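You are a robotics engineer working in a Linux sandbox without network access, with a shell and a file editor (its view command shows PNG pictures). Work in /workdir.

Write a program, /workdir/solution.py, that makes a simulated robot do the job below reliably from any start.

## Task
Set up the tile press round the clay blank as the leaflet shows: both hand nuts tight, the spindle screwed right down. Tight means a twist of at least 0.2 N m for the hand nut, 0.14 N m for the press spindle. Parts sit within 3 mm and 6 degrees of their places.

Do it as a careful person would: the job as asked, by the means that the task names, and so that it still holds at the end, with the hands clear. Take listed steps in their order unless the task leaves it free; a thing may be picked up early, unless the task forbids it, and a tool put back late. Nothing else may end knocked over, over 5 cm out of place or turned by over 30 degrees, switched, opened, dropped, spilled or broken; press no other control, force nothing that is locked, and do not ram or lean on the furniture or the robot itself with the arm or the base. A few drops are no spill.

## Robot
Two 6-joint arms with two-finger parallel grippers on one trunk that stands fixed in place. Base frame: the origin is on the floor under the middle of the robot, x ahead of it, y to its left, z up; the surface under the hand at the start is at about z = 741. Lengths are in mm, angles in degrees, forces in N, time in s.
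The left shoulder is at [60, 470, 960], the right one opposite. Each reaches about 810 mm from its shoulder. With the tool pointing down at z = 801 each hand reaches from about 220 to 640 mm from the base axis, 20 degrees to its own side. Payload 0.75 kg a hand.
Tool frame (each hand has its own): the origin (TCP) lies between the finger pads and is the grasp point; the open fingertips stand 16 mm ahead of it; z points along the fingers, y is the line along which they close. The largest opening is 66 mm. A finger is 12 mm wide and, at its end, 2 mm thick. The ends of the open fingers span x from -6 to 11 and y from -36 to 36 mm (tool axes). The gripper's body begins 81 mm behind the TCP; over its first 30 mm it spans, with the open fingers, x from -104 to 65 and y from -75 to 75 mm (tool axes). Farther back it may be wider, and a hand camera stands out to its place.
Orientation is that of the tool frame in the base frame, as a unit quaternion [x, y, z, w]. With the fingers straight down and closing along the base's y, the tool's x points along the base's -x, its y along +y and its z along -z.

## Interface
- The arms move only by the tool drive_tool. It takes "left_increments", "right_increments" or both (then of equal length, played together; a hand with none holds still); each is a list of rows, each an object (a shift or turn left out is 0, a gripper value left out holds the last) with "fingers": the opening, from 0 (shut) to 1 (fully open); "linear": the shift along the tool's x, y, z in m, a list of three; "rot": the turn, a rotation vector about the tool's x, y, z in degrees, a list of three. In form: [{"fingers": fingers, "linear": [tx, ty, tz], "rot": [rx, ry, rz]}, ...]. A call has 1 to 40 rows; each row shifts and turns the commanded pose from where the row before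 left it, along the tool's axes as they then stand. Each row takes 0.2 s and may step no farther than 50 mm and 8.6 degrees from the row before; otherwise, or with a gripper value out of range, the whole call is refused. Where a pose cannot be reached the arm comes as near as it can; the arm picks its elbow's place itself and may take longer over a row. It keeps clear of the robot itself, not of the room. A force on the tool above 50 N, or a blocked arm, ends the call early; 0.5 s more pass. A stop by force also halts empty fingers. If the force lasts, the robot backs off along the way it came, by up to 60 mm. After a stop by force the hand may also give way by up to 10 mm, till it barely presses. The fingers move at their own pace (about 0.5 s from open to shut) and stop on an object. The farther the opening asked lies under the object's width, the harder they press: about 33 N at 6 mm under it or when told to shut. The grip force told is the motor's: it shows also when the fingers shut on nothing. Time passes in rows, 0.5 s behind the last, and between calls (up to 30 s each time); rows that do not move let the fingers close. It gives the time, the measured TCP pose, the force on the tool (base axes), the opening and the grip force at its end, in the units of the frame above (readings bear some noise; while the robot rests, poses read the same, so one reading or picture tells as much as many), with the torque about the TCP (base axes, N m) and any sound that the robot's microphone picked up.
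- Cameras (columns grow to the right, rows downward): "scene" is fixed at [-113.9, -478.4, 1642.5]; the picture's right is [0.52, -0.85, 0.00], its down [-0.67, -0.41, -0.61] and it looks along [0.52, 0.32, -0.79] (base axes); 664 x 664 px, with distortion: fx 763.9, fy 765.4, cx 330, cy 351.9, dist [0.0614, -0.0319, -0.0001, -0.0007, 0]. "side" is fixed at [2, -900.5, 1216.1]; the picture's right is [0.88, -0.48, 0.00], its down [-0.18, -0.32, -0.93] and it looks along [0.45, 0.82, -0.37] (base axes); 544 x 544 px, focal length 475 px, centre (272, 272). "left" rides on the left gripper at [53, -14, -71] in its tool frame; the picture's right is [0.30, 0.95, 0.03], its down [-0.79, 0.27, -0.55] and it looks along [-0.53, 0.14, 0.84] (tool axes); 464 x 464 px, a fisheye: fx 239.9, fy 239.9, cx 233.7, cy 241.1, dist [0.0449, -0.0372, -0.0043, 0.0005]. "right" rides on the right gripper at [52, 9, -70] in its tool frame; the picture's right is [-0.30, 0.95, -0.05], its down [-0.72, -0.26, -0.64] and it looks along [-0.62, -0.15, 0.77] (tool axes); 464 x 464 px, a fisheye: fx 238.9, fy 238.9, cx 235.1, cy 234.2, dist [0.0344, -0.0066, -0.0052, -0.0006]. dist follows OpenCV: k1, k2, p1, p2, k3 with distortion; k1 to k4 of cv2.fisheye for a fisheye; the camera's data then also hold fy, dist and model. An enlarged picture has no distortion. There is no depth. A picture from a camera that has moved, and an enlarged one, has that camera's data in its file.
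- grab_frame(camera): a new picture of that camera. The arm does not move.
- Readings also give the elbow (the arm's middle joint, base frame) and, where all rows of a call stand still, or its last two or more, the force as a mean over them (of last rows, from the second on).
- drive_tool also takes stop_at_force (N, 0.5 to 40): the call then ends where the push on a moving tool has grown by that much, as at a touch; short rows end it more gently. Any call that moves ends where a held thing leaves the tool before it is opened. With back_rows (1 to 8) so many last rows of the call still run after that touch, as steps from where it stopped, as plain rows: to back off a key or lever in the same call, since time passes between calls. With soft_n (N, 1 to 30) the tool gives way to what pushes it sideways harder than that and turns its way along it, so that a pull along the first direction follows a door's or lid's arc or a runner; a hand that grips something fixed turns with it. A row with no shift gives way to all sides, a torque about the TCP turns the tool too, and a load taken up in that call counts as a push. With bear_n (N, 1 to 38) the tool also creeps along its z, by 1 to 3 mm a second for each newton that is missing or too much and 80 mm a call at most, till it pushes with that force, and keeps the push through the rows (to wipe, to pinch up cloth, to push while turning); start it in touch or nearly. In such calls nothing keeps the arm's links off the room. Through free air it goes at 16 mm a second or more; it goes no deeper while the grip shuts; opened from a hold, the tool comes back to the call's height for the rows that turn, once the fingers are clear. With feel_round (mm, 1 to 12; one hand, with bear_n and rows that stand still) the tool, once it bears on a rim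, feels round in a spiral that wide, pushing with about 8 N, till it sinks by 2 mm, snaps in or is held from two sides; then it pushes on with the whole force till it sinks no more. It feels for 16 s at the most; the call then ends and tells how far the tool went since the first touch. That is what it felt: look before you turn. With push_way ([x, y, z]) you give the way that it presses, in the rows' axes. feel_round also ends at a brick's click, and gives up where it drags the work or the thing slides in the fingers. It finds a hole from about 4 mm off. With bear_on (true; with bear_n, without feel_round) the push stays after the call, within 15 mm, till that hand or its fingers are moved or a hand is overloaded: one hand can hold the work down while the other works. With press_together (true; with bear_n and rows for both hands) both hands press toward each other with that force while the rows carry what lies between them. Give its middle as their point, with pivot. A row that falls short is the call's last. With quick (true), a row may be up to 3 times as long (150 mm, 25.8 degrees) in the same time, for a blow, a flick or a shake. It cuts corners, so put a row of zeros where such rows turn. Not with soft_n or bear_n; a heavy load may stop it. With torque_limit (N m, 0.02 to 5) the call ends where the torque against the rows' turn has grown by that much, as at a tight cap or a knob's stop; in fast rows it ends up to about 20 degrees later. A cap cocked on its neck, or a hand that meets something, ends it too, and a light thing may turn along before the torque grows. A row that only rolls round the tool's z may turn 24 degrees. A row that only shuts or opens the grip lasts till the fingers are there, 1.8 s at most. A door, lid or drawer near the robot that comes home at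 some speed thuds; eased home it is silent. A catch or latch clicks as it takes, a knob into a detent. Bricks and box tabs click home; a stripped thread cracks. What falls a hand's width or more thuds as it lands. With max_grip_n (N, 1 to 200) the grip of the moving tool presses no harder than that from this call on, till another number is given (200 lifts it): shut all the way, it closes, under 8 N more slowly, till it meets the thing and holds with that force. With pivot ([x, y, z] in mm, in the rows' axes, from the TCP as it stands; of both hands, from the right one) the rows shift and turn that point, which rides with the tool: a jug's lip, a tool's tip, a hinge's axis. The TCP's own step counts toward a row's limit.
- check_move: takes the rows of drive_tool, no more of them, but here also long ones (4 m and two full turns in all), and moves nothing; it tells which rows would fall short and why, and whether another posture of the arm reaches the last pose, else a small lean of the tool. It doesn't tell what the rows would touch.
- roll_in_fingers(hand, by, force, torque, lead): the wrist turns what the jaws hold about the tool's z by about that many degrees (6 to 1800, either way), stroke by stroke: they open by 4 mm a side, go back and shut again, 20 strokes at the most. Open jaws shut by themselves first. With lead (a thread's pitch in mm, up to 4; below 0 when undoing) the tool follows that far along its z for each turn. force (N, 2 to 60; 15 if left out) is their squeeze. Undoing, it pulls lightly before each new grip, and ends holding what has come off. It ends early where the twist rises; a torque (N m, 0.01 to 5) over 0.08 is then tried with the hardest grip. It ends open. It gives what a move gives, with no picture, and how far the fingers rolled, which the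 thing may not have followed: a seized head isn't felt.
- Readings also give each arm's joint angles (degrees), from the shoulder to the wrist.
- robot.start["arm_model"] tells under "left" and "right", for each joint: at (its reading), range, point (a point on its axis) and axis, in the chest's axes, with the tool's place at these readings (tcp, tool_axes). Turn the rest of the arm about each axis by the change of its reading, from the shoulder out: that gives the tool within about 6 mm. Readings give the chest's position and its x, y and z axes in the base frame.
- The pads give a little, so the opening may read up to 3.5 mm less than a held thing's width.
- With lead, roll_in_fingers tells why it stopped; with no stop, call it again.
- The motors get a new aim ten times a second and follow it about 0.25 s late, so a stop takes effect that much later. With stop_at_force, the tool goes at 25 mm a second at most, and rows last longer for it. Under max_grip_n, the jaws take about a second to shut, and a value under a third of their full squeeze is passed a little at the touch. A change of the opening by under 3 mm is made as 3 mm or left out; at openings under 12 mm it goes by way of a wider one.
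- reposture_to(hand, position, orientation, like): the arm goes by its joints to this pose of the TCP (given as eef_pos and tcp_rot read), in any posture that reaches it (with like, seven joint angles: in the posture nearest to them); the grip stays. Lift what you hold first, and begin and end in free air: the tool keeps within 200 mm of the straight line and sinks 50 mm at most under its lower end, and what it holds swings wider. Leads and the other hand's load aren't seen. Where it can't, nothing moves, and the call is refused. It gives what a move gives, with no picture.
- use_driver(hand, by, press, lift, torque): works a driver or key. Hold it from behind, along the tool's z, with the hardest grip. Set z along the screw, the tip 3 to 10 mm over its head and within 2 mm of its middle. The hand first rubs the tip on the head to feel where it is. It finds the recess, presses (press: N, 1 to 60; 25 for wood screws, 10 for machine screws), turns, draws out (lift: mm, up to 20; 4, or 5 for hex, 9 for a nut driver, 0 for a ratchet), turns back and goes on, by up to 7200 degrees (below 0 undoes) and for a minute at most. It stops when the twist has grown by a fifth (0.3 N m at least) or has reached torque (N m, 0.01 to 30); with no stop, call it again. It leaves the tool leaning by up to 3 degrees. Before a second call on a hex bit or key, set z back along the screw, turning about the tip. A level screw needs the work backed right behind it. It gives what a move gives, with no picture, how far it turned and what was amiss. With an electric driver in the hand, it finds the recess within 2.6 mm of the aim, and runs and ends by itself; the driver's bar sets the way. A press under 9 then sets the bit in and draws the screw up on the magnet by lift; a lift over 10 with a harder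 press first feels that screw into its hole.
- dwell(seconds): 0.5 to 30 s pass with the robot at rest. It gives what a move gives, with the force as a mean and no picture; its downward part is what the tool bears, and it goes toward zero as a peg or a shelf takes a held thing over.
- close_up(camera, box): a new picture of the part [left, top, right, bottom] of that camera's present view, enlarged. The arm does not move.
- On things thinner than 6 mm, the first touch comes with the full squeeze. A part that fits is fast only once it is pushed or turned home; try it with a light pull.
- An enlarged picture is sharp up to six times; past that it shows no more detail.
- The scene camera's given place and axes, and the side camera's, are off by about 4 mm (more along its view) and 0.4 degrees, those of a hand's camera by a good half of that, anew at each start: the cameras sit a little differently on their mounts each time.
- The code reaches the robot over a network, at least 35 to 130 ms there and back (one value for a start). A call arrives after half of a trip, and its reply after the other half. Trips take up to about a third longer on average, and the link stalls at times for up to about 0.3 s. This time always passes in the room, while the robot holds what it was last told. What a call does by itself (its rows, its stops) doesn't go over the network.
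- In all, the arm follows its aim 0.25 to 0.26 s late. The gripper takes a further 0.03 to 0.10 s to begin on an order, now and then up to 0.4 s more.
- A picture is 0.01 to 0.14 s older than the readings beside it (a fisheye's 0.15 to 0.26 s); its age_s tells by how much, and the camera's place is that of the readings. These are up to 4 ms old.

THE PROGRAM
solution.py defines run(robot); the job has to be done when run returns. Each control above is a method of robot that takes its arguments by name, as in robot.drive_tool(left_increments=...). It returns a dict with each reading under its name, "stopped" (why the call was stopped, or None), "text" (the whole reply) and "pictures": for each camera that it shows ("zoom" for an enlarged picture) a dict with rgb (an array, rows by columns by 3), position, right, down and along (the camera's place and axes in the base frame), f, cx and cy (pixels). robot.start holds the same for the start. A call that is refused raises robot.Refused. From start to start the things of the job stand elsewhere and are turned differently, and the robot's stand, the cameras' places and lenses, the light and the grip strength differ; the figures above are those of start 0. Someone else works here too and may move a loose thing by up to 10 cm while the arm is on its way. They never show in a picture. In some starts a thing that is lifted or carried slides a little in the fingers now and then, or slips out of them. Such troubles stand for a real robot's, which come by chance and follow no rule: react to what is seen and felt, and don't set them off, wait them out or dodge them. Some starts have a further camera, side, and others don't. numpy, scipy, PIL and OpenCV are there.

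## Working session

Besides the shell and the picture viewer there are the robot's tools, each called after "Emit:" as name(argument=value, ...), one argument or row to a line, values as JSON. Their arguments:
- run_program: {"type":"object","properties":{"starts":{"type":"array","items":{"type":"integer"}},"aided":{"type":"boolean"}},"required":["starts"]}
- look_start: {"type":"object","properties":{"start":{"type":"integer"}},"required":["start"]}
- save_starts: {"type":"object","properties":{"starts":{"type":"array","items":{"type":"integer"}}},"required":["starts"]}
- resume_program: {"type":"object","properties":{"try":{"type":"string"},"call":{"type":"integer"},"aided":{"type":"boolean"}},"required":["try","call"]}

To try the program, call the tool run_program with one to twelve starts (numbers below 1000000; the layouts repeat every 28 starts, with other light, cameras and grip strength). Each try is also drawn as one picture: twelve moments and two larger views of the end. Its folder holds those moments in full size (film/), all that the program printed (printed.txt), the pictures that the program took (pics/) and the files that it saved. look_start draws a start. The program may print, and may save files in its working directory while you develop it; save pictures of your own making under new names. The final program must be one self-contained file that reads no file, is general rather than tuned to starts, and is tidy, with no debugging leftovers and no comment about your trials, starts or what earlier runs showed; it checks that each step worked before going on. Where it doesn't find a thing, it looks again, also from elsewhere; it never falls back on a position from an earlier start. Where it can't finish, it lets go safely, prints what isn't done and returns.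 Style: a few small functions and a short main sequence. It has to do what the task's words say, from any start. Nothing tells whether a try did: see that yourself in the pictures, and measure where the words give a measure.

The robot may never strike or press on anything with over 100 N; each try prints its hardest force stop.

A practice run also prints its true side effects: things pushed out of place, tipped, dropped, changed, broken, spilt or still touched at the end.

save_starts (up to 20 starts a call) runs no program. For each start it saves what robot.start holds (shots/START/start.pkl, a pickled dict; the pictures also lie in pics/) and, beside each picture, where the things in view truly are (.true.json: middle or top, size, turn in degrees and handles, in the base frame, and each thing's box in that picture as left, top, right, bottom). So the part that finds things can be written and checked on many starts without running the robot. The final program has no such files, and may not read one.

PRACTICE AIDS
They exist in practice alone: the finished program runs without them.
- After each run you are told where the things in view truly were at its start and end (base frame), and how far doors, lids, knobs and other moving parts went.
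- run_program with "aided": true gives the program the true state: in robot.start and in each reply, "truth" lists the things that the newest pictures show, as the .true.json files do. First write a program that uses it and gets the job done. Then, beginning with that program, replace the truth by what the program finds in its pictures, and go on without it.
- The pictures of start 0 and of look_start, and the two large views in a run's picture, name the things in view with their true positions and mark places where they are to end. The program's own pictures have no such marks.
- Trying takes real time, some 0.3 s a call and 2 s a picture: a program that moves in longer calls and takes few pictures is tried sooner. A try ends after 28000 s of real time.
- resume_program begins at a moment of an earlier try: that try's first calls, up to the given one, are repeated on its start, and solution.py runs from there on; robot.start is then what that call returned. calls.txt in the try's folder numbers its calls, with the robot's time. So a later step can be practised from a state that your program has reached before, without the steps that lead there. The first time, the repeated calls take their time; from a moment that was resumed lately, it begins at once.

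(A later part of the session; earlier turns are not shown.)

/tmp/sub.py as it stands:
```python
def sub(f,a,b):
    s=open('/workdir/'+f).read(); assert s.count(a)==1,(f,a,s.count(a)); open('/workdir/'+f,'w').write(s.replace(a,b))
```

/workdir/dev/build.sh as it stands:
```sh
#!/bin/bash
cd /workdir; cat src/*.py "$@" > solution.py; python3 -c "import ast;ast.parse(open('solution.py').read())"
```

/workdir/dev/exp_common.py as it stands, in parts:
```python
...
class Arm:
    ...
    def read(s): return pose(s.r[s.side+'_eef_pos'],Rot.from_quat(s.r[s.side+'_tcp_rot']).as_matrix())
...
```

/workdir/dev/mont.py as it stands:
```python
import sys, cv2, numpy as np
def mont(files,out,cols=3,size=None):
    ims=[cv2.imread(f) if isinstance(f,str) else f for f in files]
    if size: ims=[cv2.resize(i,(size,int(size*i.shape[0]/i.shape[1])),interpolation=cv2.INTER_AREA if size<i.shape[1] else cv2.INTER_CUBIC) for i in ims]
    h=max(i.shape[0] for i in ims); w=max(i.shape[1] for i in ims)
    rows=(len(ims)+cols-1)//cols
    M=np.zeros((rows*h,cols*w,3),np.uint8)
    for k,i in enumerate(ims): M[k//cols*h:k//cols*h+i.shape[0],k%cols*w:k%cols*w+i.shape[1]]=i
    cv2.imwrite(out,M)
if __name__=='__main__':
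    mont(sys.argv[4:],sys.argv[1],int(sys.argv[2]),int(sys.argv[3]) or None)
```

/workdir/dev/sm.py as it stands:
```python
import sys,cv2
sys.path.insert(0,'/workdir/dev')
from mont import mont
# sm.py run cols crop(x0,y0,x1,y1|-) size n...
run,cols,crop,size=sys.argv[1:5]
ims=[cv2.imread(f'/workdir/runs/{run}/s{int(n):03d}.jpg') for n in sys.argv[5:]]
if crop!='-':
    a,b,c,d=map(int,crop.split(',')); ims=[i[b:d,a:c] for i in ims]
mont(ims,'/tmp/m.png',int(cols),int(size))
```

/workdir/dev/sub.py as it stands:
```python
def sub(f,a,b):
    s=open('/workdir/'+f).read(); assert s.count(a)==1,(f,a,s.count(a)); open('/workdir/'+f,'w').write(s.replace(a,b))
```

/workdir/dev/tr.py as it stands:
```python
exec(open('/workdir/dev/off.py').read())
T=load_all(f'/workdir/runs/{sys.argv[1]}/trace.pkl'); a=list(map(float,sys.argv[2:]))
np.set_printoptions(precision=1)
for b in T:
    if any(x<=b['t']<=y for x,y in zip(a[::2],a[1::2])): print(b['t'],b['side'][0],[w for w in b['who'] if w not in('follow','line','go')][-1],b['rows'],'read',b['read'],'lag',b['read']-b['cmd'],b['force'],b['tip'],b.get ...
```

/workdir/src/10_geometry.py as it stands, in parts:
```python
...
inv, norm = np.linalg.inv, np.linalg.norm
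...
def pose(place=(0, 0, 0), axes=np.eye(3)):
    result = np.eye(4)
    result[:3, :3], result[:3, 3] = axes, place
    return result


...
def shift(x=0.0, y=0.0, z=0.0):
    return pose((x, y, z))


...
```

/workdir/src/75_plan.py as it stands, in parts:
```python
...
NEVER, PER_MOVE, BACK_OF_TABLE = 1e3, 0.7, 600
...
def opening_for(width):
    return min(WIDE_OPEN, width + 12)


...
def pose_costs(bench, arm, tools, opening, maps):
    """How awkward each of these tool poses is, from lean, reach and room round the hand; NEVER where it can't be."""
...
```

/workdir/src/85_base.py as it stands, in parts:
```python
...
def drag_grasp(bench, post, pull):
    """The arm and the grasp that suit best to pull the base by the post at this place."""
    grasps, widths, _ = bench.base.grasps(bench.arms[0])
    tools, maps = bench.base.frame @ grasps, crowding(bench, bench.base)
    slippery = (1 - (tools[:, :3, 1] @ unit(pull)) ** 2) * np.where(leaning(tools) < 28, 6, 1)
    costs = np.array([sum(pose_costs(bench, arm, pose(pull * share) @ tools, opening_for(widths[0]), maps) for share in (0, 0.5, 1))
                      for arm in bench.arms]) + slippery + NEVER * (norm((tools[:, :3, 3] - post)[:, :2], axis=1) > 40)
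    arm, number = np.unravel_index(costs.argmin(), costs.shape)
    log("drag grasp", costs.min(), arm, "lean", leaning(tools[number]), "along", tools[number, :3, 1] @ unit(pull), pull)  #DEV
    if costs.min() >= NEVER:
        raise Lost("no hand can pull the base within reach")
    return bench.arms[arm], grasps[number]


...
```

```bash
cd /workdir && python3 - <<'E'
exec(open('dev/sub.py').read())
sub('src/85_base.py',"""    costs = np.array([sum(pose_costs(bench, arm, pose(pull * share) @ tools, opening_for(widths[0]), maps) for share in (0, 0.5, 1))
                      for arm in bench.arms]) + slippery + NEVER * (norm((tools[:, :3, 3] - post)[:, :2], axis=1) > 40)
""","""    stages = [shift(z=60)] + [pose(pull * share) for share in (0, 0.5, 1)]
    costs = np.array([sum(pose_costs(bench, arm, stage @ tools, opening_for(widths[0]), maps) for stage in stages) for arm in bench.arms])
    costs += slippery + NEVER * (norm((tools[:, :3, 3] - post)[:, :2], axis=1) > 40)
""")
E
dev/build.sh dev/hooks.py
```

```text
(no output)
```

Emit:
run_program(
  starts=[14,15,16,19,22,23,24,25],
  aided=true,
)

```text
start 14: the program ran to its end; ended at 885 s after 529 calls; force stops 0; side effects: none; picture: runs/027_start14/film.png
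truly, at the start (base frame, mm): press base middle [404.0, -15.0, 799.0], turned -99.0 degrees; guide pin middle [291.0, 74.0, 765.0], turned 19.0 degrees; guide pin middle [271.0, 39.0, 765.0], turned 174.0 degrees; flower die middle [490.0, 148.0, 744.0], turned 132.0 degrees; tile mould middle [552.0, 53.0, 747.0], turned 27.0 degrees; clay blank middle [324.0, 270.0, 743.0], turned -73.0 degrees; square punch middle [417.0, -202.0, 751.0], turned 165.0 degrees; press crossbar middle [259.0, -121.0, 747.0], turned -98.0 degrees; hand nut middle [350.0, -268.0, 745.0], turned 84.0 degrees; hand nut middle [216.0, -330.0, 745.0], turned -144.0 degrees; press spindle middle [517.0, -265.0, 753.0], turned 158.0 degrees; pin holder middle [281.0, 57.0, 747.0], turned -120.0 degrees; spindle holder middle [444.0, -320.0, 757.0], turned -121.0 degrees
truly, at the end (base frame, mm): press base middle [397.0, -9.0, 799.0], turned -99.0 degrees; guide pin middle [391.0, -46.0, 768.0], turned -110.0 degrees; guide pin middle [403.0, 28.0, 768.0], turned -154.0 degrees; flower die middle [397.0, -10.0, 766.0], turned 82.0 degrees; tile mould middle [397.0, -9.0, 778.0], turned 82.0 degrees; clay blank middle [398.0, -9.0, 777.0], turned -9.0 degrees; square punch middle [397.0, -8.0, 797.0], turned -7.0 degrees; press crossbar middle [398.0, -8.0, 843.0], turned 82.0 degrees; hand nut middle [408.0, 65.0, 857.0], turned 0.0 degrees; hand nut middle [386.0, -82.0, 857.0], turned -179.0 degrees; press spindle middle [517.0, -265.0, 753.0], turned 158.0 degrees; folded orange t-shirt middle [483.0, 498.0, 767.0]; folded orange t-shirt middle [481.0, 490.0, 747.0]; spindle holder middle [444.0, -320.0, 757.0], turned -121.0 degrees
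Trying again, as the left arm was stopped: stopped in row 14 (left hand): the held thing left the tool; the commanded pose is now the measured one.
Trying again, as the press is not where it was.
Given up, as the base is nowhere to be seen. Not done: nut, spindle.

start 15: the program ran to its end; ended at 1044 s after 616 calls; force stops 0; side effects: none; picture: runs/027_start15/film.png
truly, at the start (base frame, mm): press base middle [575.0, -120.0, 804.0], turned 108.0 degrees; guide pin middle [404.0, -12.0, 771.0], turned 143.0 degrees; guide pin middle [376.0, -39.0, 771.0], turned 166.0 degrees; flower die middle [413.0, -156.0, 750.0], turned 121.0 degrees; tile mould middle [528.0, 103.0, 753.0], turned 104.0 degrees; clay blank middle [415.0, 152.0, 749.0], turned 37.0 degrees; square punch middle [302.0, -317.0, 757.0], turned 62.0 degrees; press crossbar middle [304.0, 7.0, 753.0], turned 86.0 degrees; hand nut middle [388.0, -281.0, 751.0], turned -173.0 degrees; hand nut middle [320.0, -184.0, 751.0], turned -124.0 degrees; press spindle middle [657.0, -381.0, 759.0], turned -141.0 degrees; pin holder middle [390.0, -26.0, 753.0], turned -135.0 degrees; spindle holder middle [601.0, -339.0, 778.0], turned -120.0 degrees
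truly, at the end (base frame, mm): press base middle [513.0, -284.0, 804.0], turned 85.0 degrees; guide pin middle [510.0, -321.0, 774.0], turned -27.0 degrees; guide pin middle [517.0, -247.0, 774.0], turned 176.0 degrees; flower die middle [514.0, -284.0, 771.0], turned -95.0 degrees; tile mould middle [514.0, -284.0, 783.0], turned -95.0 degrees; clay blank middle [513.0, -284.0, 783.0], turned -8.0 degrees; square punch middle [514.0, -284.0, 802.0], turned -5.0 degrees; press crossbar middle [512.0, -285.0, 847.0], turned 85.0 degrees; hand nut middle [506.0, -356.0, 861.0], turned 70.0 degrees; hand nut middle [519.0, -212.0, 861.0], turned 70.0 degrees; press spindle middle [512.0, -285.0, 854.0], turned -175.0 degrees; folded orange t-shirt middle [491.0, 414.0, 773.0]; folded orange t-shirt middle [483.0, 411.0, 753.0]
The press is set up.

start 16: the program ran to its end; ended at 596 s after 301 calls; force stops 0; side effects: none; picture: runs/027_start16/film.png
truly, at the start (base frame, mm): press base middle [571.0, -123.0, 799.0], turned 16.0 degrees; guide pin middle [397.0, 25.0, 765.0], turned -57.0 degrees; guide pin middle [380.0, -10.0, 765.0], turned 168.0 degrees; flower die middle [619.0, 83.0, 744.0], turned -142.0 degrees; tile mould middle [381.0, 194.0, 747.0], turned -102.0 degrees; clay blank middle [479.0, 177.0, 743.0], turned -119.0 degrees; square punch middle [356.0, -371.0, 751.0], turned 128.0 degrees; press crossbar middle [414.0, -145.0, 747.0], turned -82.0 degrees; hand nut middle [335.0, -311.0, 746.0], turned -116.0 degrees; hand nut middle [394.0, -318.0, 746.0], turned 23.0 degrees; press spindle middle [488.0, -358.0, 753.0], turned -105.0 degrees; pin holder middle [388.0, 8.0, 747.0], turned -115.0 degrees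; spindle holder middle [589.0, -380.0, 757.0], turned -39.0 degrees
truly, at the end (base frame, mm): press base middle [463.0, -188.0, 799.0], turned -44.0 degrees; guide pin middle [397.0, 26.0, 765.0], turned -57.0 degrees; guide pin middle [425.0, -187.0, 763.0], turned -58.0 degrees; flower die middle [619.0, 83.0, 744.0], turned -142.0 degrees; tile mould middle [381.0, 194.0, 747.0], turned -102.0 degrees; clay blank middle [479.0, 177.0, 743.0], turned -119.0 degrees; square punch middle [356.0, -371.0, 751.0], turned 128.0 degrees; press crossbar middle [499.0, 77.0, 747.0], turned -120.0 degrees; hand nut middle [335.0, -311.0, 746.0], turned -116.0 degrees; hand nut middle [394.0, -318.0, 746.0], turned 23.0 degrees; press spindle middle [488.0, -358.0, 753.0], turned -105.0 degrees; folded orange t-shirt middle [557.0, 443.0, 767.0]; folded orange t-shirt middle [548.0, 441.0, 747.0]
Trying again, as the right arm was stopped: stopped in row 17 (right hand): the held thing left the tool; the commanded pose is now the measured one.
Trying again, as the pin is not where it was.
Trying again, as no hand can bring the pin to its place.
Trying again, as no hand can bring the pin to its place.
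Trying again, as the fingers did not get hold of the pin.
Trying again, as the pin has been moved.
Trying again, as no hand can bring the pin to its place.
Given up, as there is no end of trouble with the pin. Not done: pin, pin, die, mould, clay, punch, crossbar, nut, nut, spindle.

start 19: the program ran to its end; ended at 1113 s after 655 calls; force stops 0; side effects: none; picture: runs/027_start19/film.png
truly, at the start (base frame, mm): press base middle [430.0, -3.0, 793.0], turned -87.0 degrees; guide pin middle [381.0, 230.0, 759.0], turned 30.0 degrees; guide pin middle [390.0, 192.0, 759.0], turned -161.0 degrees; flower die middle [570.0, 61.0, 738.0], turned 3.0 degrees; tile mould middle [533.0, 188.0, 742.0], turned -48.0 degrees; clay blank middle [262.0, 156.0, 737.0], turned -65.0 degrees; square punch middle [540.0, -63.0, 746.0], turned -134.0 degrees; press crossbar middle [347.0, -69.0, 741.0], turned 96.0 degrees; hand nut middle [319.0, -207.0, 740.0], turned 14.0 degrees; hand nut middle [263.0, -190.0, 740.0], turned 16.0 degrees; press spindle middle [525.0, -292.0, 747.0], turned -173.0 degrees; pin holder middle [385.0, 211.0, 742.0], turned -77.0 degrees
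truly, at the end (base frame, mm): press base middle [337.0, 22.0, 793.0], turned -82.0 degrees; guide pin middle [332.0, 59.0, 762.0], turned 21.0 degrees; guide pin middle [343.0, -15.0, 762.0], turned 106.0 degrees; flower die middle [337.0, 21.0, 760.0], turned -82.0 degrees; tile mould middle [338.0, 22.0, 772.0], turned -82.0 degrees; clay blank middle [337.0, 20.0, 771.0], turned -172.0 degrees; square punch middle [338.0, 23.0, 790.0], turned -172.0 degrees; press crossbar middle [337.0, 22.0, 836.0], turned -82.0 degrees; hand nut middle [347.0, -50.0, 850.0], turned -52.0 degrees; hand nut middle [327.0, 95.0, 850.0], turned 177.0 degrees; press spindle middle [337.0, 22.0, 844.0], turned -120.0 degrees; folded orange t-shirt middle [367.0, 565.0, 761.0]; folded orange t-shirt middle [364.0, 557.0, 742.0]
Trying again, as the die is not where it was.
The press is set up.

start 22: the program ran to its end; ended at 855 s after 536 calls; force stops 0; side effects: none; picture: runs/027_start22/film.png
truly, at the start (base frame, mm): press base middle [456.0, 226.0, 793.0], turned -173.0 degrees; guide pin middle [293.0, 312.0, 761.0], turned 85.0 degrees; guide pin middle [302.0, 276.0, 761.0], turned 60.0 degrees; flower die middle [455.0, 369.0, 741.0], turned -138.0 degrees; tile mould middle [648.0, 171.0, 744.0], turned 94.0 degrees; clay blank middle [314.0, 502.0, 740.0], turned 67.0 degrees; square punch middle [433.0, -83.0, 748.0], turned 10.0 degrees; press crossbar middle [282.0, -14.0, 743.0], turned 91.0 degrees; hand nut middle [301.0, 196.0, 742.0], turned 74.0 degrees; hand nut middle [341.0, 80.0, 742.0], turned -37.0 degrees; press spindle middle [476.0, 58.0, 749.0], turned -93.0 degrees; spindle holder middle [554.0, -57.0, 753.0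], turned -88.0 degrees; pin holder middle [298.0, 294.0, 744.0], turned -76.0 degrees; folded orange t-shirt middle [458.0, 707.0, 764.0]; folded orange t-shirt middle [458.0, 698.0, 744.0]
truly, at the end (base frame, mm): press base middle [454.0, 228.0, 793.0], turned -174.0 degrees; guide pin middle [490.0, 231.0, 764.0], turned -102.0 degrees; guide pin middle [419.0, 225.0, 764.0], turned 53.0 degrees; flower die middle [455.0, 228.0, 761.0], turned -174.0 degrees; tile mould middle [456.0, 228.0, 773.0], turned 6.0 degrees; clay blank middle [455.0, 228.0, 772.0], turned 96.0 degrees; square punch middle [455.0, 228.0, 791.0], turned 6.0 degrees; press crossbar middle [453.0, 228.0, 834.0], turned 5.0 degrees; hand nut middle [524.0, 235.0, 848.0], turned -11.0 degrees; hand nut middle [384.0, 221.0, 848.0], turned 128.0 degrees; press spindle middle [453.0, 228.0, 842.0], turned -23.0 degrees; pin holder middle [296.0, 294.0, 744.0], turned -77.0 degrees; folded orange t-shirt middle [458.0, 707.0, 764.0]; folded orange t-shirt middle [458.0, 698.0, 744.0]
Trying again, as the mould is not where it was.
The press is set up.

start 23: the program ran to its end; ended at 958 s after 585 calls; force stops 0; side effects: none; picture: runs/027_start23/film.png
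truly, at the start (base frame, mm): press base middle [429.0, 12.0, 790.0], turned -174.0 degrees; guide pin middle [347.0, 275.0, 757.0], turned -55.0 degrees; guide pin middle [329.0, 242.0, 757.0], turned 39.0 degrees; flower die middle [499.0, 134.0, 737.0], turned 170.0 degrees; tile mould middle [543.0, 247.0, 740.0], turned 55.0 degrees; clay blank middle [284.0, -209.0, 736.0], turned 50.0 degrees; square punch middle [391.0, -83.0, 744.0], turned -52.0 degrees; press crossbar middle [270.0, 50.0, 740.0], turned -103.0 degrees; hand nut middle [273.0, 310.0, 739.0], turned 105.0 degrees; hand nut middle [332.0, -258.0, 739.0], turned -44.0 degrees; press spindle middle [399.0, -293.0, 746.0], turned 163.0 degrees; pin holder middle [338.0, 258.0, 740.0], turned -119.0 degrees; spindle holder middle [448.0, -243.0, 750.0], turned -115.0 degrees; folded orange t-shirt middle [473.0, 592.0, 761.0]; folded orange t-shirt middle [464.0, 589.0, 741.0]; leaflet middle [740.0, -65.0, 870.0], turned -94.0 degrees
truly, at the end (base frame, mm): press base middle [402.0, 82.0, 790.0], turned -130.0 degrees; guide pin middle [425.0, 108.0, 760.0], turned -96.0 degrees; guide pin middle [379.0, 54.0, 760.0], turned -141.0 degrees; flower die middle [402.0, 81.0, 758.0], turned 50.0 degrees; tile mould middle [402.0, 80.0, 770.0], turned 50.0 degrees; clay blank middle [400.0, 80.0, 769.0], turned -40.0 degrees; square punch middle [401.0, 80.0, 787.0], turned -40.0 degrees; press crossbar middle [402.0, 82.0, 831.0], turned -130.0 degrees; hand nut middle [356.0, 29.0, 844.0], turned 137.0 degrees; hand nut middle [447.0, 136.0, 844.0], turned -130.0 degrees; press spindle middle [402.0, 82.0, 838.0], turned 78.0 degrees; folded orange t-shirt middle [473.0, 592.0, 761.0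]; folded orange t-shirt middle [464.0, 589.0, 741.0]; pin holder middle [337.0, 260.0, 740.0], turned -118.0 degrees; spindle holder middle [448.0, -243.0, 750.0], turned -115.0 degrees
Trying again, as the nut is not where it was.
The press is set up.

start 24: the program ran to its end; ended at 1080 s after 666 calls; force stops 0; side effects: none; picture: runs/027_start24/film.png
truly, at the start (base frame, mm): press base middle [457.0, -77.0, 800.0], turned -85.0 degrees; guide pin middle [424.0, 122.0, 766.0], turned -99.0 degrees; guide pin middle [418.0, 83.0, 766.0], turned -99.0 degrees; flower die middle [600.0, -130.0, 745.0], turned -151.0 degrees; tile mould middle [621.0, 159.0, 748.0], turned -1.0 degrees; clay blank middle [347.0, -384.0, 744.0], turned 135.0 degrees; square punch middle [426.0, -260.0, 752.0], turned -169.0 degrees; press crossbar middle [321.0, -98.0, 748.0], turned -111.0 degrees; hand nut middle [258.0, -371.0, 747.0], turned 175.0 degrees; hand nut middle [426.0, 224.0, 747.0], turned 103.0 degrees; press spindle middle [613.0, -361.0, 754.0], turned 85.0 degrees; pin holder middle [421.0, 103.0, 748.0], turned -99.0 degrees; spindle holder middle [515.0, -338.0, 758.0], turned -70.0 degrees
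truly, at the end (base frame, mm): press base middle [315.0, -40.0, 800.0], turned -90.0 degrees; guide pin middle [314.0, -3.0, 769.0], turned -88.0 degrees; guide pin middle [315.0, -77.0, 769.0], turned -56.0 degrees; flower die middle [315.0, -40.0, 767.0], turned -90.0 degrees; tile mould middle [315.0, -39.0, 779.0], turned -89.0 degrees; clay blank middle [315.0, -40.0, 778.0], turned 0.0 degrees; square punch middle [314.0, -40.0, 797.0], turned -89.0 degrees; press crossbar middle [314.0, -40.0, 843.0], turned -89.0 degrees; hand nut middle [314.0, 33.0, 857.0], turned 53.0 degrees; hand nut middle [315.0, -114.0, 857.0], turned 98.0 degrees; press spindle middle [314.0, -40.0, 850.0], turned -67.0 degrees; folded orange t-shirt middle [451.0, 419.0, 768.0]; folded orange t-shirt middle [445.0, 413.0, 748.0]; spindle holder middle [515.0, -338.0, 758.0], turned -70.0 degrees
Trying again, as the right arm was stopped: stopped in row 7 (right hand): the held thing left the tool; the commanded pose is now the measured one.
The press is set up.

start 25: the program ran to its end; ended at 1173 s after 687 calls; force stops 0; side effects: none; picture: runs/027_start25/film.png
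truly, at the start (base frame, mm): press base middle [469.0, -118.0, 804.0], turned -17.0 degrees; guide pin middle [339.0, 152.0, 770.0], turned 53.0 degrees; guide pin middle [349.0, 115.0, 770.0], turned -58.0 degrees; flower die middle [661.0, 229.0, 749.0], turned 103.0 degrees; tile mould middle [546.0, 74.0, 753.0], turned -148.0 degrees; clay blank middle [406.0, 227.0, 749.0], turned 33.0 degrees; square punch middle [355.0, -246.0, 757.0], turned 171.0 degrees; press crossbar middle [325.0, -90.0, 752.0], turned 84.0 degrees; hand nut middle [292.0, -249.0, 751.0], turned 79.0 degrees; hand nut middle [436.0, -247.0, 751.0], turned -85.0 degrees; press spindle middle [578.0, -349.0, 759.0], turned -167.0 degrees; pin holder middle [344.0, 134.0, 753.0], turned -75.0 degrees; spindle holder middle [537.0, -294.0, 763.0], turned -50.0 degrees
truly, at the end (base frame, mm): press base middle [343.0, -25.0, 804.0], turned -86.0 degrees; guide pin middle [340.0, 11.0, 773.0], turned 83.0 degrees; guide pin middle [346.0, -63.0, 773.0], turned -119.0 degrees; flower die middle [343.0, -26.0, 771.0], turned 95.0 degrees; tile mould middle [343.0, -27.0, 783.0], turned 95.0 degrees; clay blank middle [344.0, -25.0, 782.0], turned 95.0 degrees; square punch middle [343.0, -27.0, 801.0], turned -175.0 degrees; press crossbar middle [344.0, -25.0, 846.0], turned 94.0 degrees; hand nut middle [347.0, -97.0, 860.0], turned 79.0 degrees; hand nut middle [338.0, 47.0, 860.0], turned 40.0 degrees; press spindle middle [344.0, -25.0, 854.0], turned 55.0 degrees; folded orange t-shirt middle [454.0, 569.0, 773.0]; folded orange t-shirt middle [447.0, 565.0, 753.0]; spindle holder middle [537.0, -294.0, 763.0], turned -50.0 degrees
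Trying again, as the fingers did not get hold of the die.
Trying again, as the left arm was stopped: stopped in row 35 (left hand): the held thing left the tool; the commanded pose is now the measured one.
The press is set up.
```

```bash
cd /workdir && tail -60 runs/027_start14/log.txt | cut -c1-220
```

```text
678    snap 97
678 seen [ 1.04 -0.38  0.01  0.11 -0.23  0.38]
683 locate base 0.8 [-0.28 -0.47  0.59  0.   -0.23 -0.03]
683    snap 98
683 mounted nut 0.71 [-0.27 -0.31 -0.69 -0.18 -0.15  1.12]
683    snap 99
693 locate base 0.79 [ 0.35 -0.2  -1.6  -0.05  0.36  0.16]
693    snap 100
696 locate base 0.8 [-0.07 -0.1  -0.38  0.02  0.03 -0.11]
696    snap 101
696 knob 0.67 [-0.27 -0.11 -0.38  0.02 -0.01  0.81] hand [-1.    0.58 35.26  0.41 -0.59 -0.45]
696    snap 102
698    lower [ 0.66 -0.09  1.32  0.35 -0.2  -0.41]
704 stroke 319.8 7.63 0.0 [0.17 0.07 0.  ] [-0.5 -0.5  0.4] 27.0
709 locate base 0.75 [ 0.73 -0.49  0.61 -0.13 -0.31  0.04]
709    snap 103
709 knob 0.7 [-0.03 -0.05 -0.07 -0.01  0.04  0.95] hand [-0.56 -1.86 -4.12 -0.52  0.62 -1.4 ]
709    snap 104
711    lower [-0.59 -0.02 -0.29  0.15  0.12 -0.22]
716 stroke 315.21 6.52 0.0 [ 0.05  0.21 -0.01] [ 1.6  2.1 -0.9] 27.0
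722 locate base 0.73 [ 0.27  0.18 -0.06  0.05  0.   -0.16]
722    snap 105
722 knob 0.69 [-0.17 -0.01 -0.18 -0.02  0.03  1.61] hand [-0.97  0.18 -1.59 -0.23  0.1  -1.46]
722    snap 106
727 stroke 313.5 5.42 0.0 [0.12 0.03 0.  ] [-0.3 -0.5  0.2] 27.0
732 locate base 0.76 [-0.26  0.22  0.52  0.06  0.18 -0.01]
732    snap 107
732 knob 0.69 [-0.45 -0.11 -0.54 -0.01  0.01  0.69] hand [-0.66 -0.49 -1.77 -0.31 -0.06 -1.09]
732    snap 108
738 stroke 314.18 4.34 0.0 [-0.02  0.19  0.04] [-0.1 -0.9  0.5] 27.0
744 locate base 0.77 [-0.53 -0.99  0.08 -0.15  0.13 -0.18]
744    snap 109
744 knob 0.71 [-0.53 -0.22 -0.66  0.   -0.01  0.07] hand [-0.44 -1.31 -1.57 -0.67 -0.03  0.06]
744    snap 110
749 stroke 315.43 3.24 0.0 [0.03 0.07 0.03] [ 0.8  1.2 -0.1] 27.0
755 locate base 0.74 [-0.27  0.04 -0.32  0.02 -0.01  0.11]
755    snap 111
755 knob 0.64 [-0.42 -0.07 -0.57 -0.    0.01 -0.37] hand [-0.77 -0.5  -0.81 -0.57 -0.02  0.46]
755    snap 112
761 stop 78.63 [ 0.11 -0.02 -0.15] row 13 (right hand): the torque grew by the amount asked
774 twists [ 0.    0.24  0.25  0.35  0.39  0.35  0.39  0.23  0.14  0.21  0.02  0.09  0.31 -0.01] 0.0 row 1 (right hand): the held thing left the tool
774 stroke 267.9 2.15 0.39 [-0.05  0.07 -0.01] [0.8 2.3 0.2] 0.0
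779 locate base 0.07 [-0.62  0.87 -1.52  0.24 -0.59  0.64]
779    snap 113
779 TROUBLE the press is not where it was
779    TRUTH hand nut [408.0, 65.0, 857.0] 0.0 0 [849.0, 865.0] {}
779    TRUTH hand nut [386.0, -82.0, 857.0] -179.0 0 [849.0, 865.0] {}
796 search base 170 [0.26 0.27 7.38 0.04]
874 search base 2000 [0.38 0.25 0.38 0.13]
874 GIVEN UP Traceback (most recent call last):
  File "solution.py", line 1649, in run
    persist(assemble, bench, next(part for part in bench.all(kind) if part.place is None), *seat)
    ~~~~~~~^^^^^^^^^^^^^^^^^^^^^^^^^^^^^^^^^^^^^^^^^^^^^^^^^^^^^^^^^^^^^^^^^^^^^^^^^^^^^^^^^^^^^^
  File "solution.py", line 1345, in persist
    bench.search(thing)
    ~~~~~~~~~~~~^^^^^^^
  File "solution.py", line 1115, in search
    raise Lost(f"the {part.kind} is nowhere to be seen")
<run_path>.Lost: the base is nowhere to be seen
```

```bash
cd /workdir && grep -n "MARK step 0" runs/027_start16/log.txt; tail -95 runs/027_start16/log.txt | cut -c1-220
```

```text
68:237 MARK step 0 pin
202    snap 11
207    lower [-0.62 -0.36 -2.33 -0.28  0.23 -0.27]
208 locate base 0.65 [ 0.26  0.18  0.1   0.25 -0.13  0.01]
208    snap 12
209 post 17.2
219 dragged [ -40.61 -118.06   -1.22    0.79    0.05    1.86] 17.2 [ 6.3 12.5 -6.2]
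237 search base 170 [0.36 0.68 1.05 0.1 ]
237    snap 13
237 drag error [-4.08  4.47  1.19  0.07 -0.35  2.31] turn -44.24
237 drags 0.16 []
237 MARK step 0 pin
237 plan pin 0.08 now 0.06 direct 0.08 arm 1 goal [ 438.07 -164.32  746.71] lean 9.94 9.8 w 7.81
246 locate pin 0.6 [ 0.05 -0.92  0.56  0.11 -0.03 -0.16]
246    snap 14
248    lower [-1.37  0.52 -0.49  0.18 -0.13  0.41]
249 locate pin 0.62 [ 0.22  0.06  0.2  -0.01  0.1   0.12]
249    snap 15
251    lower [-0.67  0.28 -0.78  0.13 -0.19  0.02]
252 locate pin 0.67 [-0.14 -0.23  0.59 -0.2  -0.02 -0.08]
252    snap 16
252 pick pin off [-0.89  0.19 -0.04 -0.14 -0.12 -0.05]
254 gripped 6.4 7.81 32.9
260 TROUBLE the right arm was stopped: stopped in row 17 (right hand): the held thing left the tool; the commanded pose is now the measured one
260    TRUTH guide pin [397.0, 26.0, 765.0] -57.0 0 [743.0, 788.0] {}
260    TRUTH guide pin [425.0, -187.0, 763.0] -58.0 90 [758.0, 768.0] {}
260    TRUTH press spindle [488.0, -358.0, 753.0] -105.0 73 [719.0, 787.0] {}
277 search pin 170 [90.    0.25 89.97  0.15  0.18  0.16  0.36  0.21]
356 search pin 2000 [89.99  0.33 91.85  0.55  0.18  0.15  0.36  0.25]
356    snap 17
356 plan pin 5.8 now 0.86 direct 1000.03 arm 0 via [429.45 116.23 742.19] lean 39.2 5.0 w 7.81
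379 locate pin 0.36 [ 0.2  -1.57 -0.06  0.    0.   -0.13]
379    snap 18
379 TROUBLE the pin is not where it was
379    TRUTH guide pin [397.0, 26.0, 765.0] -57.0 0 [743.0, 788.0] {}
379    TRUTH guide pin [425.0, -187.0, 763.0] -58.0 90 [758.0, 768.0] {}
379    TRUTH press spindle [488.0, -358.0, 753.0] -105.0 73 [719.0, 787.0] {}
396 search pin 170 [90.    0.48 90.54  0.55  0.18  0.08  0.36  0.09]
396    snap 19
396 plan pin 1000.03 now 1000.0 direct 1000.03 arm 1 goal [ 438.07 -164.32  746.71] lean 100.54 9.8 w 7.81
396 TROUBLE no hand can bring the pin to its place
396    TRUTH guide pin [397.0, 26.0, 765.0] -57.0 0 [743.0, 788.0] {}
396    TRUTH guide pin [425.0, -187.0, 763.0] -58.0 90 [758.0, 768.0] {}
396    TRUTH press spindle [488.0, -358.0, 753.0] -105.0 73 [719.0, 787.0] {}
414 search pin 170 [90.    0.36 88.21  0.47  0.18  0.17  0.36  0.09]
489 search pin 2000 [ 90.01   0.3  106.36   0.56   0.18   0.19   0.36   0.25]
489    snap 20
489 plan pin 1000.03 now 1000.0 direct 1000.03 arm 1 goal [ 438.07 -164.32  746.71] lean 116.36 9.8 w 7.81
489 TROUBLE no hand can bring the pin to its place
489    TRUTH guide pin [397.0, 26.0, 765.0] -57.0 0 [743.0, 788.0] {}
489    TRUTH guide pin [425.0, -187.0, 763.0] -58.0 90 [758.0, 768.0] {}
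489    TRUTH press spindle [488.0, -358.0, 753.0] -105.0 73 [719.0, 787.0] {}
514 search pin 170 [90.01  0.33 87.05  0.59  0.18  0.11  0.36  0.08]
514    snap 21
514 plan pin 5.96 now 1.04 direct 1000.03 arm 0 via [414.45 116.23 742.19] lean 38.59 10.0 w 7.81
528 locate pin 0.5 [-5.06  2.27 -0.57 -0.01  0.01 -3.19]
528    snap 22
530    lower [-0.73 -0.07  0.22 -0.02 -0.09  0.46]
531 locate pin 0.58 [ 2.79 -0.36  1.5   0.01 -0.    2.9 ]
531    snap 23
533    lower [-0.49 -0.5  -2.02  0.12  0.03 -0.07]
534 locate pin 0.59 [ 1.9   0.18  3.86  0.   -0.   -0.75]
534    snap 24
534 pick pin off [ 1.69 -0.54  1.81  0.12  0.03 -0.82]
535 gripped 0.0 7.81 25.6
535 TROUBLE the fingers did not get hold of the pin
535    TRUTH guide pin [397.0, 26.0, 765.0] -57.0 0 [743.0, 788.0] {}
535    TRUTH guide pin [425.0, -187.0, 763.0] -58.0 90 [758.0, 768.0] {}
535    TRUTH press spindle [488.0, -358.0, 753.0] -105.0 73 [719.0, 787.0] {}
551 search pin 170 [90.    0.43 93.42  0.52  0.18  0.11  0.36  0.06]
551    snap 25
551 plan pin 5.94 now 0.9 direct 1000.03 arm 0 via [444.45 116.23 742.19] lean 39.64 5.0 w 7.81
563 locate pin 0.49 [-2.4  10.74 -0.17 -0.   -0.01 -0.73]
563    snap 26
566    lower [ 1.03  0.2   0.04 -0.33 -0.42  0.  ]
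567 locate pin 0.23 [ 0.44 -0.14 -0.07 -0.   -0.   -0.31]
567    snap 27
567 TROUBLE the pin has been moved
567    TRUTH guide pin [397.0, 26.0, 765.0] -57.0 0 [743.0, 788.0] {}
567    TRUTH guide pin [425.0, -187.0, 763.0] -58.0 90 [758.0, 768.0] {}
567    TRUTH press spindle [488.0, -358.0, 753.0] -105.0 73 [719.0, 787.0] {}
583 search pin 170 [90.01  0.46 69.94  0.53  0.18  0.1   0.36  0.08]
583    snap 28
583 plan pin 1000.03 now 1000.0 direct 1000.03 arm 1 goal [ 438.07 -164.32  746.71] lean 79.47 9.8 w 7.81
583 TROUBLE no hand can bring the pin to its place
583    TRUTH guide pin [397.0, 26.0, 765.0] -57.0 0 [743.0, 788.0] {}
583    TRUTH guide pin [425.0, -187.0, 763.0] -58.0 90 [758.0, 768.0] {}
583    TRUTH press spindle [488.0, -358.0, 753.0] -105.0 73 [719.0, 787.0] {}
583 GIVEN UP Traceback (most recent call last):
  File "solution.py", line 1649, in run
    persist(assemble, bench, next(part for part in bench.all(kind) if part.place is None), *seat)
    ~~~~~~~^^^^^^^^^^^^^^^^^^^^^^^^^^^^^^^^^^^^^^^^^^^^^^^^^^^^^^^^^^^^^^^^^^^^^^^^^^^^^^^^^^^^^^
  File "solution.py", line 1352, in persist
    raise Lost(f"there is no end of trouble with the {part.kind}")
<run_path>.Lost: there is no end of trouble with the pin
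```

```bash
cd /workdir && python3 dev/sm.py 027_start14 3 - 464 110 111 112 113 && python3 dev/tr.py 027_start14 754 780 | cut -c1-250
```

```text
754.6 r roll 15 read [  51.8   29.1   84.5    0.5   67.3 -150.6] lag [-0.   0.   0.2  0.1 -0.1  0.9] [-0.2 -1.   0.2] [ 357.3 -101.4  856.8] 
757.6 r grip 1 read [  51.8   29.    84.7    0.5   67.3 -151.2] lag [ 0.  -0.1  0.3  0.1 -0.1  0.3] [-1.4 -1.4  0.6] [ 356.9 -101.6  857. ] 
761.9 r grip 1 read [52.3 29.  84.7  0.7 67.3 78.4] lag [ 0.   0.  -0.  -0.   0.  -0.2] [-2.   1.6 -0.3] [344.8 -98.5 856.6] 
762.8 r roll 1 read [52.2 29.1 84.6  0.8 67.4 78.9] lag [-0.1  0.1 -0.1  0.1  0.1 -2.7] [-0.2  1.1  1.1] [344.9 -98.5 856.6] 
763.6 r roll 1 read [52.2 29.1 84.6  0.7 67.4 81.7] lag [-0.1  0.  -0.1  0.   0.  -2.9] [ 0.  -0.8  2.7] [345.5 -98.4 856.7] 
764.4 r roll 1 read [52.2 29.1 84.6  0.8 67.3 84.3] lag [-0.1  0.  -0.1  0.1  0.  -3.4] [-0.4  0.3  0. ] [346.  -98.4 856.7] 
765.2 r roll 1 read [52.1 29.  84.7  0.8 67.2 86.9] lag [-0.2 -0.   0.   0.1 -0.2 -3.8] [-1.   0.3 -1. ] [346.1 -98.2 856.7] 
766.1 r roll 1 read [52.3 29.1 84.5  0.7 67.4 90.3] lag [-0.   0.1 -0.2 -0.   0.1 -3.3] [-0.7  1.   0.2] [346.  -97.7 856.7] 
766.9 r roll 1 read [52.3 29.  84.7  0.7 67.2 93.1] lag [ 0.   0.  -0.   0.  -0.1 -3.5] [-0.5  1.5  0.4] [345.7 -97.1 856.6] 
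767.9 r roll 1 read [52.4 29.  84.7  0.8 67.1 97.3] lag [ 0.1 -0.  -0.   0.1 -0.2 -2.4] [-0.7  1.9  0.2] [345.4 -96.  856.8] 
768.8 r roll 1 read [ 52.5  29.   84.6   0.9  67.  100.7] lag [ 0.2 -0.  -0.1  0.1 -0.3 -1.9] [-0.2  1.7 -0.2] [345.1 -94.6 857.1] 
770.1 r roll 1 read [ 52.6  29.   84.6   0.8  66.9 103.2] lag [ 0.3 -0.  -0.1  0.1 -0.5 -2.4] [0.3 2.3 0.1] [345.3 -93.8 857. ] 
771.4 r roll 1 read [ 52.9  29.1  84.5   0.9  66.9 107.8] lag [ 0.6  0.  -0.2  0.2 -0.4 -0.9] [-0.2  4.3  0.1] [343.6 -91.7 857.1] 
772.2 r roll 1 read [ 52.8  29.   84.7   1.1  66.6 110.2] lag [ 0.5 -0.  -0.   0.4 -0.7 -1.4] [-2.1  5.   2.1] [343.7 -90.9 856.9] 
773.0 r roll 1 read [ 53.   29.   84.6   0.8  66.7 111.7] lag [ 0.7  0.  -0.1  0.1 -0.6 -2.9] [-0.4  4.5  0.4] [343.6 -90.8 857. ] 
775.6 r grip 1 read [ 52.8  29.   84.4   1.1  66.8 116.8] lag [-0.2  0.1 -0.1 -0.1  0.1 -0.3] [-1.4 -0.8 -0.8] [344.8 -90.2 857.8] 
778.8 r roll 13 read [  52.7   29.    84.6    1.    66.6 -152.8] lag [-0.4  0.   0.  -0.3  0.   0.1] [-1.4 -1.3 -0.4] [351.9 -93.6 857.7] 
```

View /tmp/m.png

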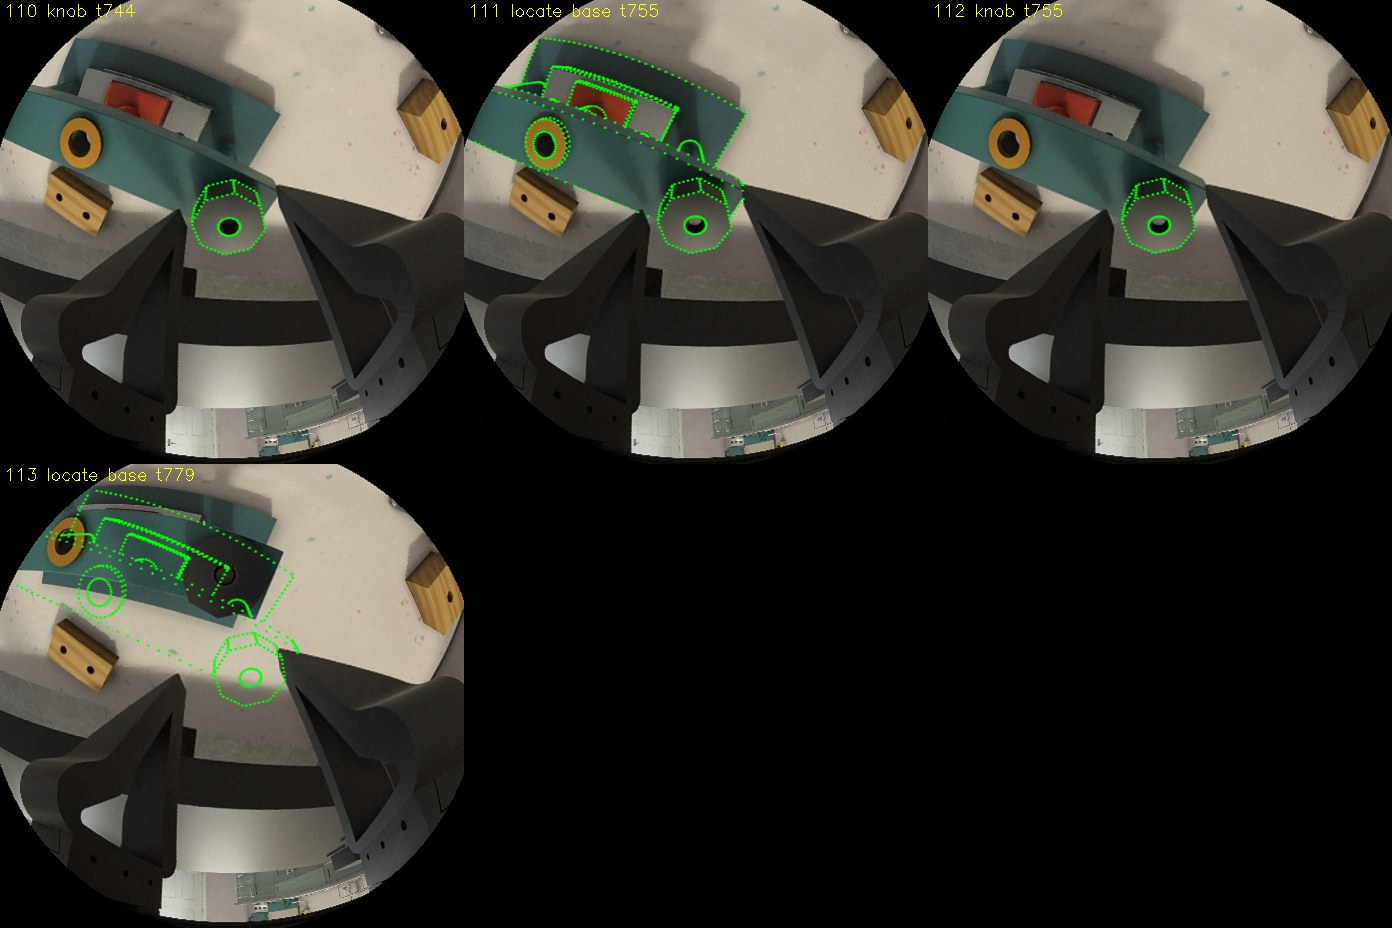

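```bash
cd /workdir && python3 dev/sm.py 027_start16 4 - 464 17 18 19 20 21 22 23 24 25 26 27 28; grep -h "twists" runs/02[2-7]_*/log.txt | sed 's/^[0-9]* twists//' | cut -c1-130 | head -90
```

```text
 [0.   0.2  0.38 0.43] 25.1 
 [0.   0.21 0.36 0.46] 25.1 
 [0.   0.09 0.1  0.15 0.17 0.19 0.35 0.73] 42.3 
 [0.   0.19 0.34 0.43] 26.4 
 [0.   0.27 0.3  0.35 0.42] 26.4 
 [0.   0.07 0.1  0.1  0.14 0.22 0.43] 44.2 
 [0.   0.18 0.38 0.44] 25.1 
 [0.   0.18 0.37 0.45] 25.1 
 [0.   0.11 0.14 0.17 0.19 0.19 0.15 0.45] 42.2 
 [0.   0.23 0.31 0.39 0.39 0.44] 25.5 
 [0.   0.26 0.36 0.38 0.4 ] 25.2 
 [0.   0.07 0.1  0.13 0.14 0.15 0.18 0.38 0.53] 42.3 
 [0.   0.27 0.36 0.36 0.41] 26.2 
 [0.   0.2  0.33 0.38 0.39 0.5 ] 26.2 
 [0.   0.05 0.12 0.15 0.17 0.18 0.2  0.2  0.18 0.37 0.5 ] 44.1 
 [ 0.    0.27  0.31  0.36  0.37  0.36  0.38  0.29 -0.1  -0.03 -0.06  0.16  0.41] 19.7 
 [0.   0.28 0.36 0.37 0.39 0.42] 26.6 
 [0.   0.17 0.29 0.36 0.39 0.47] 25.1 
 [0.   0.18 0.34 0.42] 25.1 
 [0.   0.06 0.07 0.14 0.14 0.16 0.16 0.22 0.37 0.43] 42.8 
 [0.   0.21 0.22 0.26] 26.4 
 [0.   0.21 0.25 0.36 0.42] 26.4 
 [0.   0.23 0.31 0.36 0.4 ] 26.4 
 [0.   0.22 0.17 0.2  0.21 0.35 0.51] 44.1 
 [0.   0.27 0.35 0.4 ] 25.9 stops so far: 3
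 [0.   0.25 0.35 0.38 0.4 ] 25.9 stops so far: 3
 [0.   0.02 0.04 0.1  0.15 0.1  0.08 0.35 0.42] 43.9 stops so far: 3
 [0.   0.12 0.24 0.35 0.42] 25.1 
 [0.   0.16 0.18 0.33 0.4 ] 25.1 
 [0.   0.09 0.13 0.14 0.11 0.13 0.29 0.53] 42.2 
 [0.   0.24 0.31 0.37 0.4 ] 24.7 
 [0.   0.2  0.37 0.44] 24.7 
 [0.   0.12 0.27 0.29 0.45] 41.5 
 [0.   0.16 0.34 0.38 0.41] 26.3 
 [0.   0.13 0.2  0.38 0.5 ] 26.3 
 [0.   0.13 0.25 0.34 0.52] 43.7 
 [0.   0.22 0.28 0.31 0.37 0.45] 28.9 
 [0.   0.2  0.23 0.28 0.35 0.4 ] 26.5 
 [0.   0.09 0.15 0.14 0.16 0.2  0.18 0.22 0.47] 45.2 
 [0.   0.18 0.35 0.43] 25.1 
 [0.   0.21 0.34 0.33 0.4 ] 25.1 
 [0.   0.29 0.57] 42.9 
 [0.   0.23 0.24 0.26 0.37 0.4 ] 26.6 
 [ 0.    0.24  0.25  0.35  0.39  0.35  0.39  0.23  0.14  0.21  0.02  0.09  0.31 -0.01] 0.0 row 1 (right hand): the held thing left
 [0.   0.26 0.36 0.38 0.43] 25.8 
 [0.   0.21 0.37 0.4 ] 25.8 
 [0.   0.12 0.08 0.18 0.16 0.21 0.34 0.5 ] 43.8 
 [0.   0.23 0.33 0.35 0.37 0.48] 26.2 stops so far: 1
 [0.   0.27 0.31 0.37 0.44] 26.2 stops so far: 1
 [0.   0.09 0.08 0.16 0.14 0.16 0.18 0.18 0.47] 44.4 stops so far: 1
 [0.   0.16 0.42] 25.1 
 [0.   0.2  0.36 0.38 0.46] 25.1 
 [0.   0.05 0.05 0.11 0.11 0.12 0.1  0.25 0.62] 41.9 
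 [0.   0.26 0.33 0.39 0.42] 25.0 
 [0.   0.26 0.4 ] 25.0 
 [0.   0.14 0.13 0.16 0.19 0.19 0.21 0.46] 42.4 
 [0.   0.22 0.31 0.34 0.43] 26.2 
 [0.   0.2  0.31 0.39 0.43] 26.2 
 [0.   0.1  0.11 0.09 0.14 0.16 0.16 0.32 0.24 0.4 ] 44.0 
 [0.   0.16 0.27 0.36 0.39] 25.8 
 [0.   0.19 0.45] 26.1 
 [0.   0.21 0.38 0.46] 25.8 
 [0.   0.07 0.08 0.16 0.19 0.19 0.24 0.19 0.59] 43.8 
```

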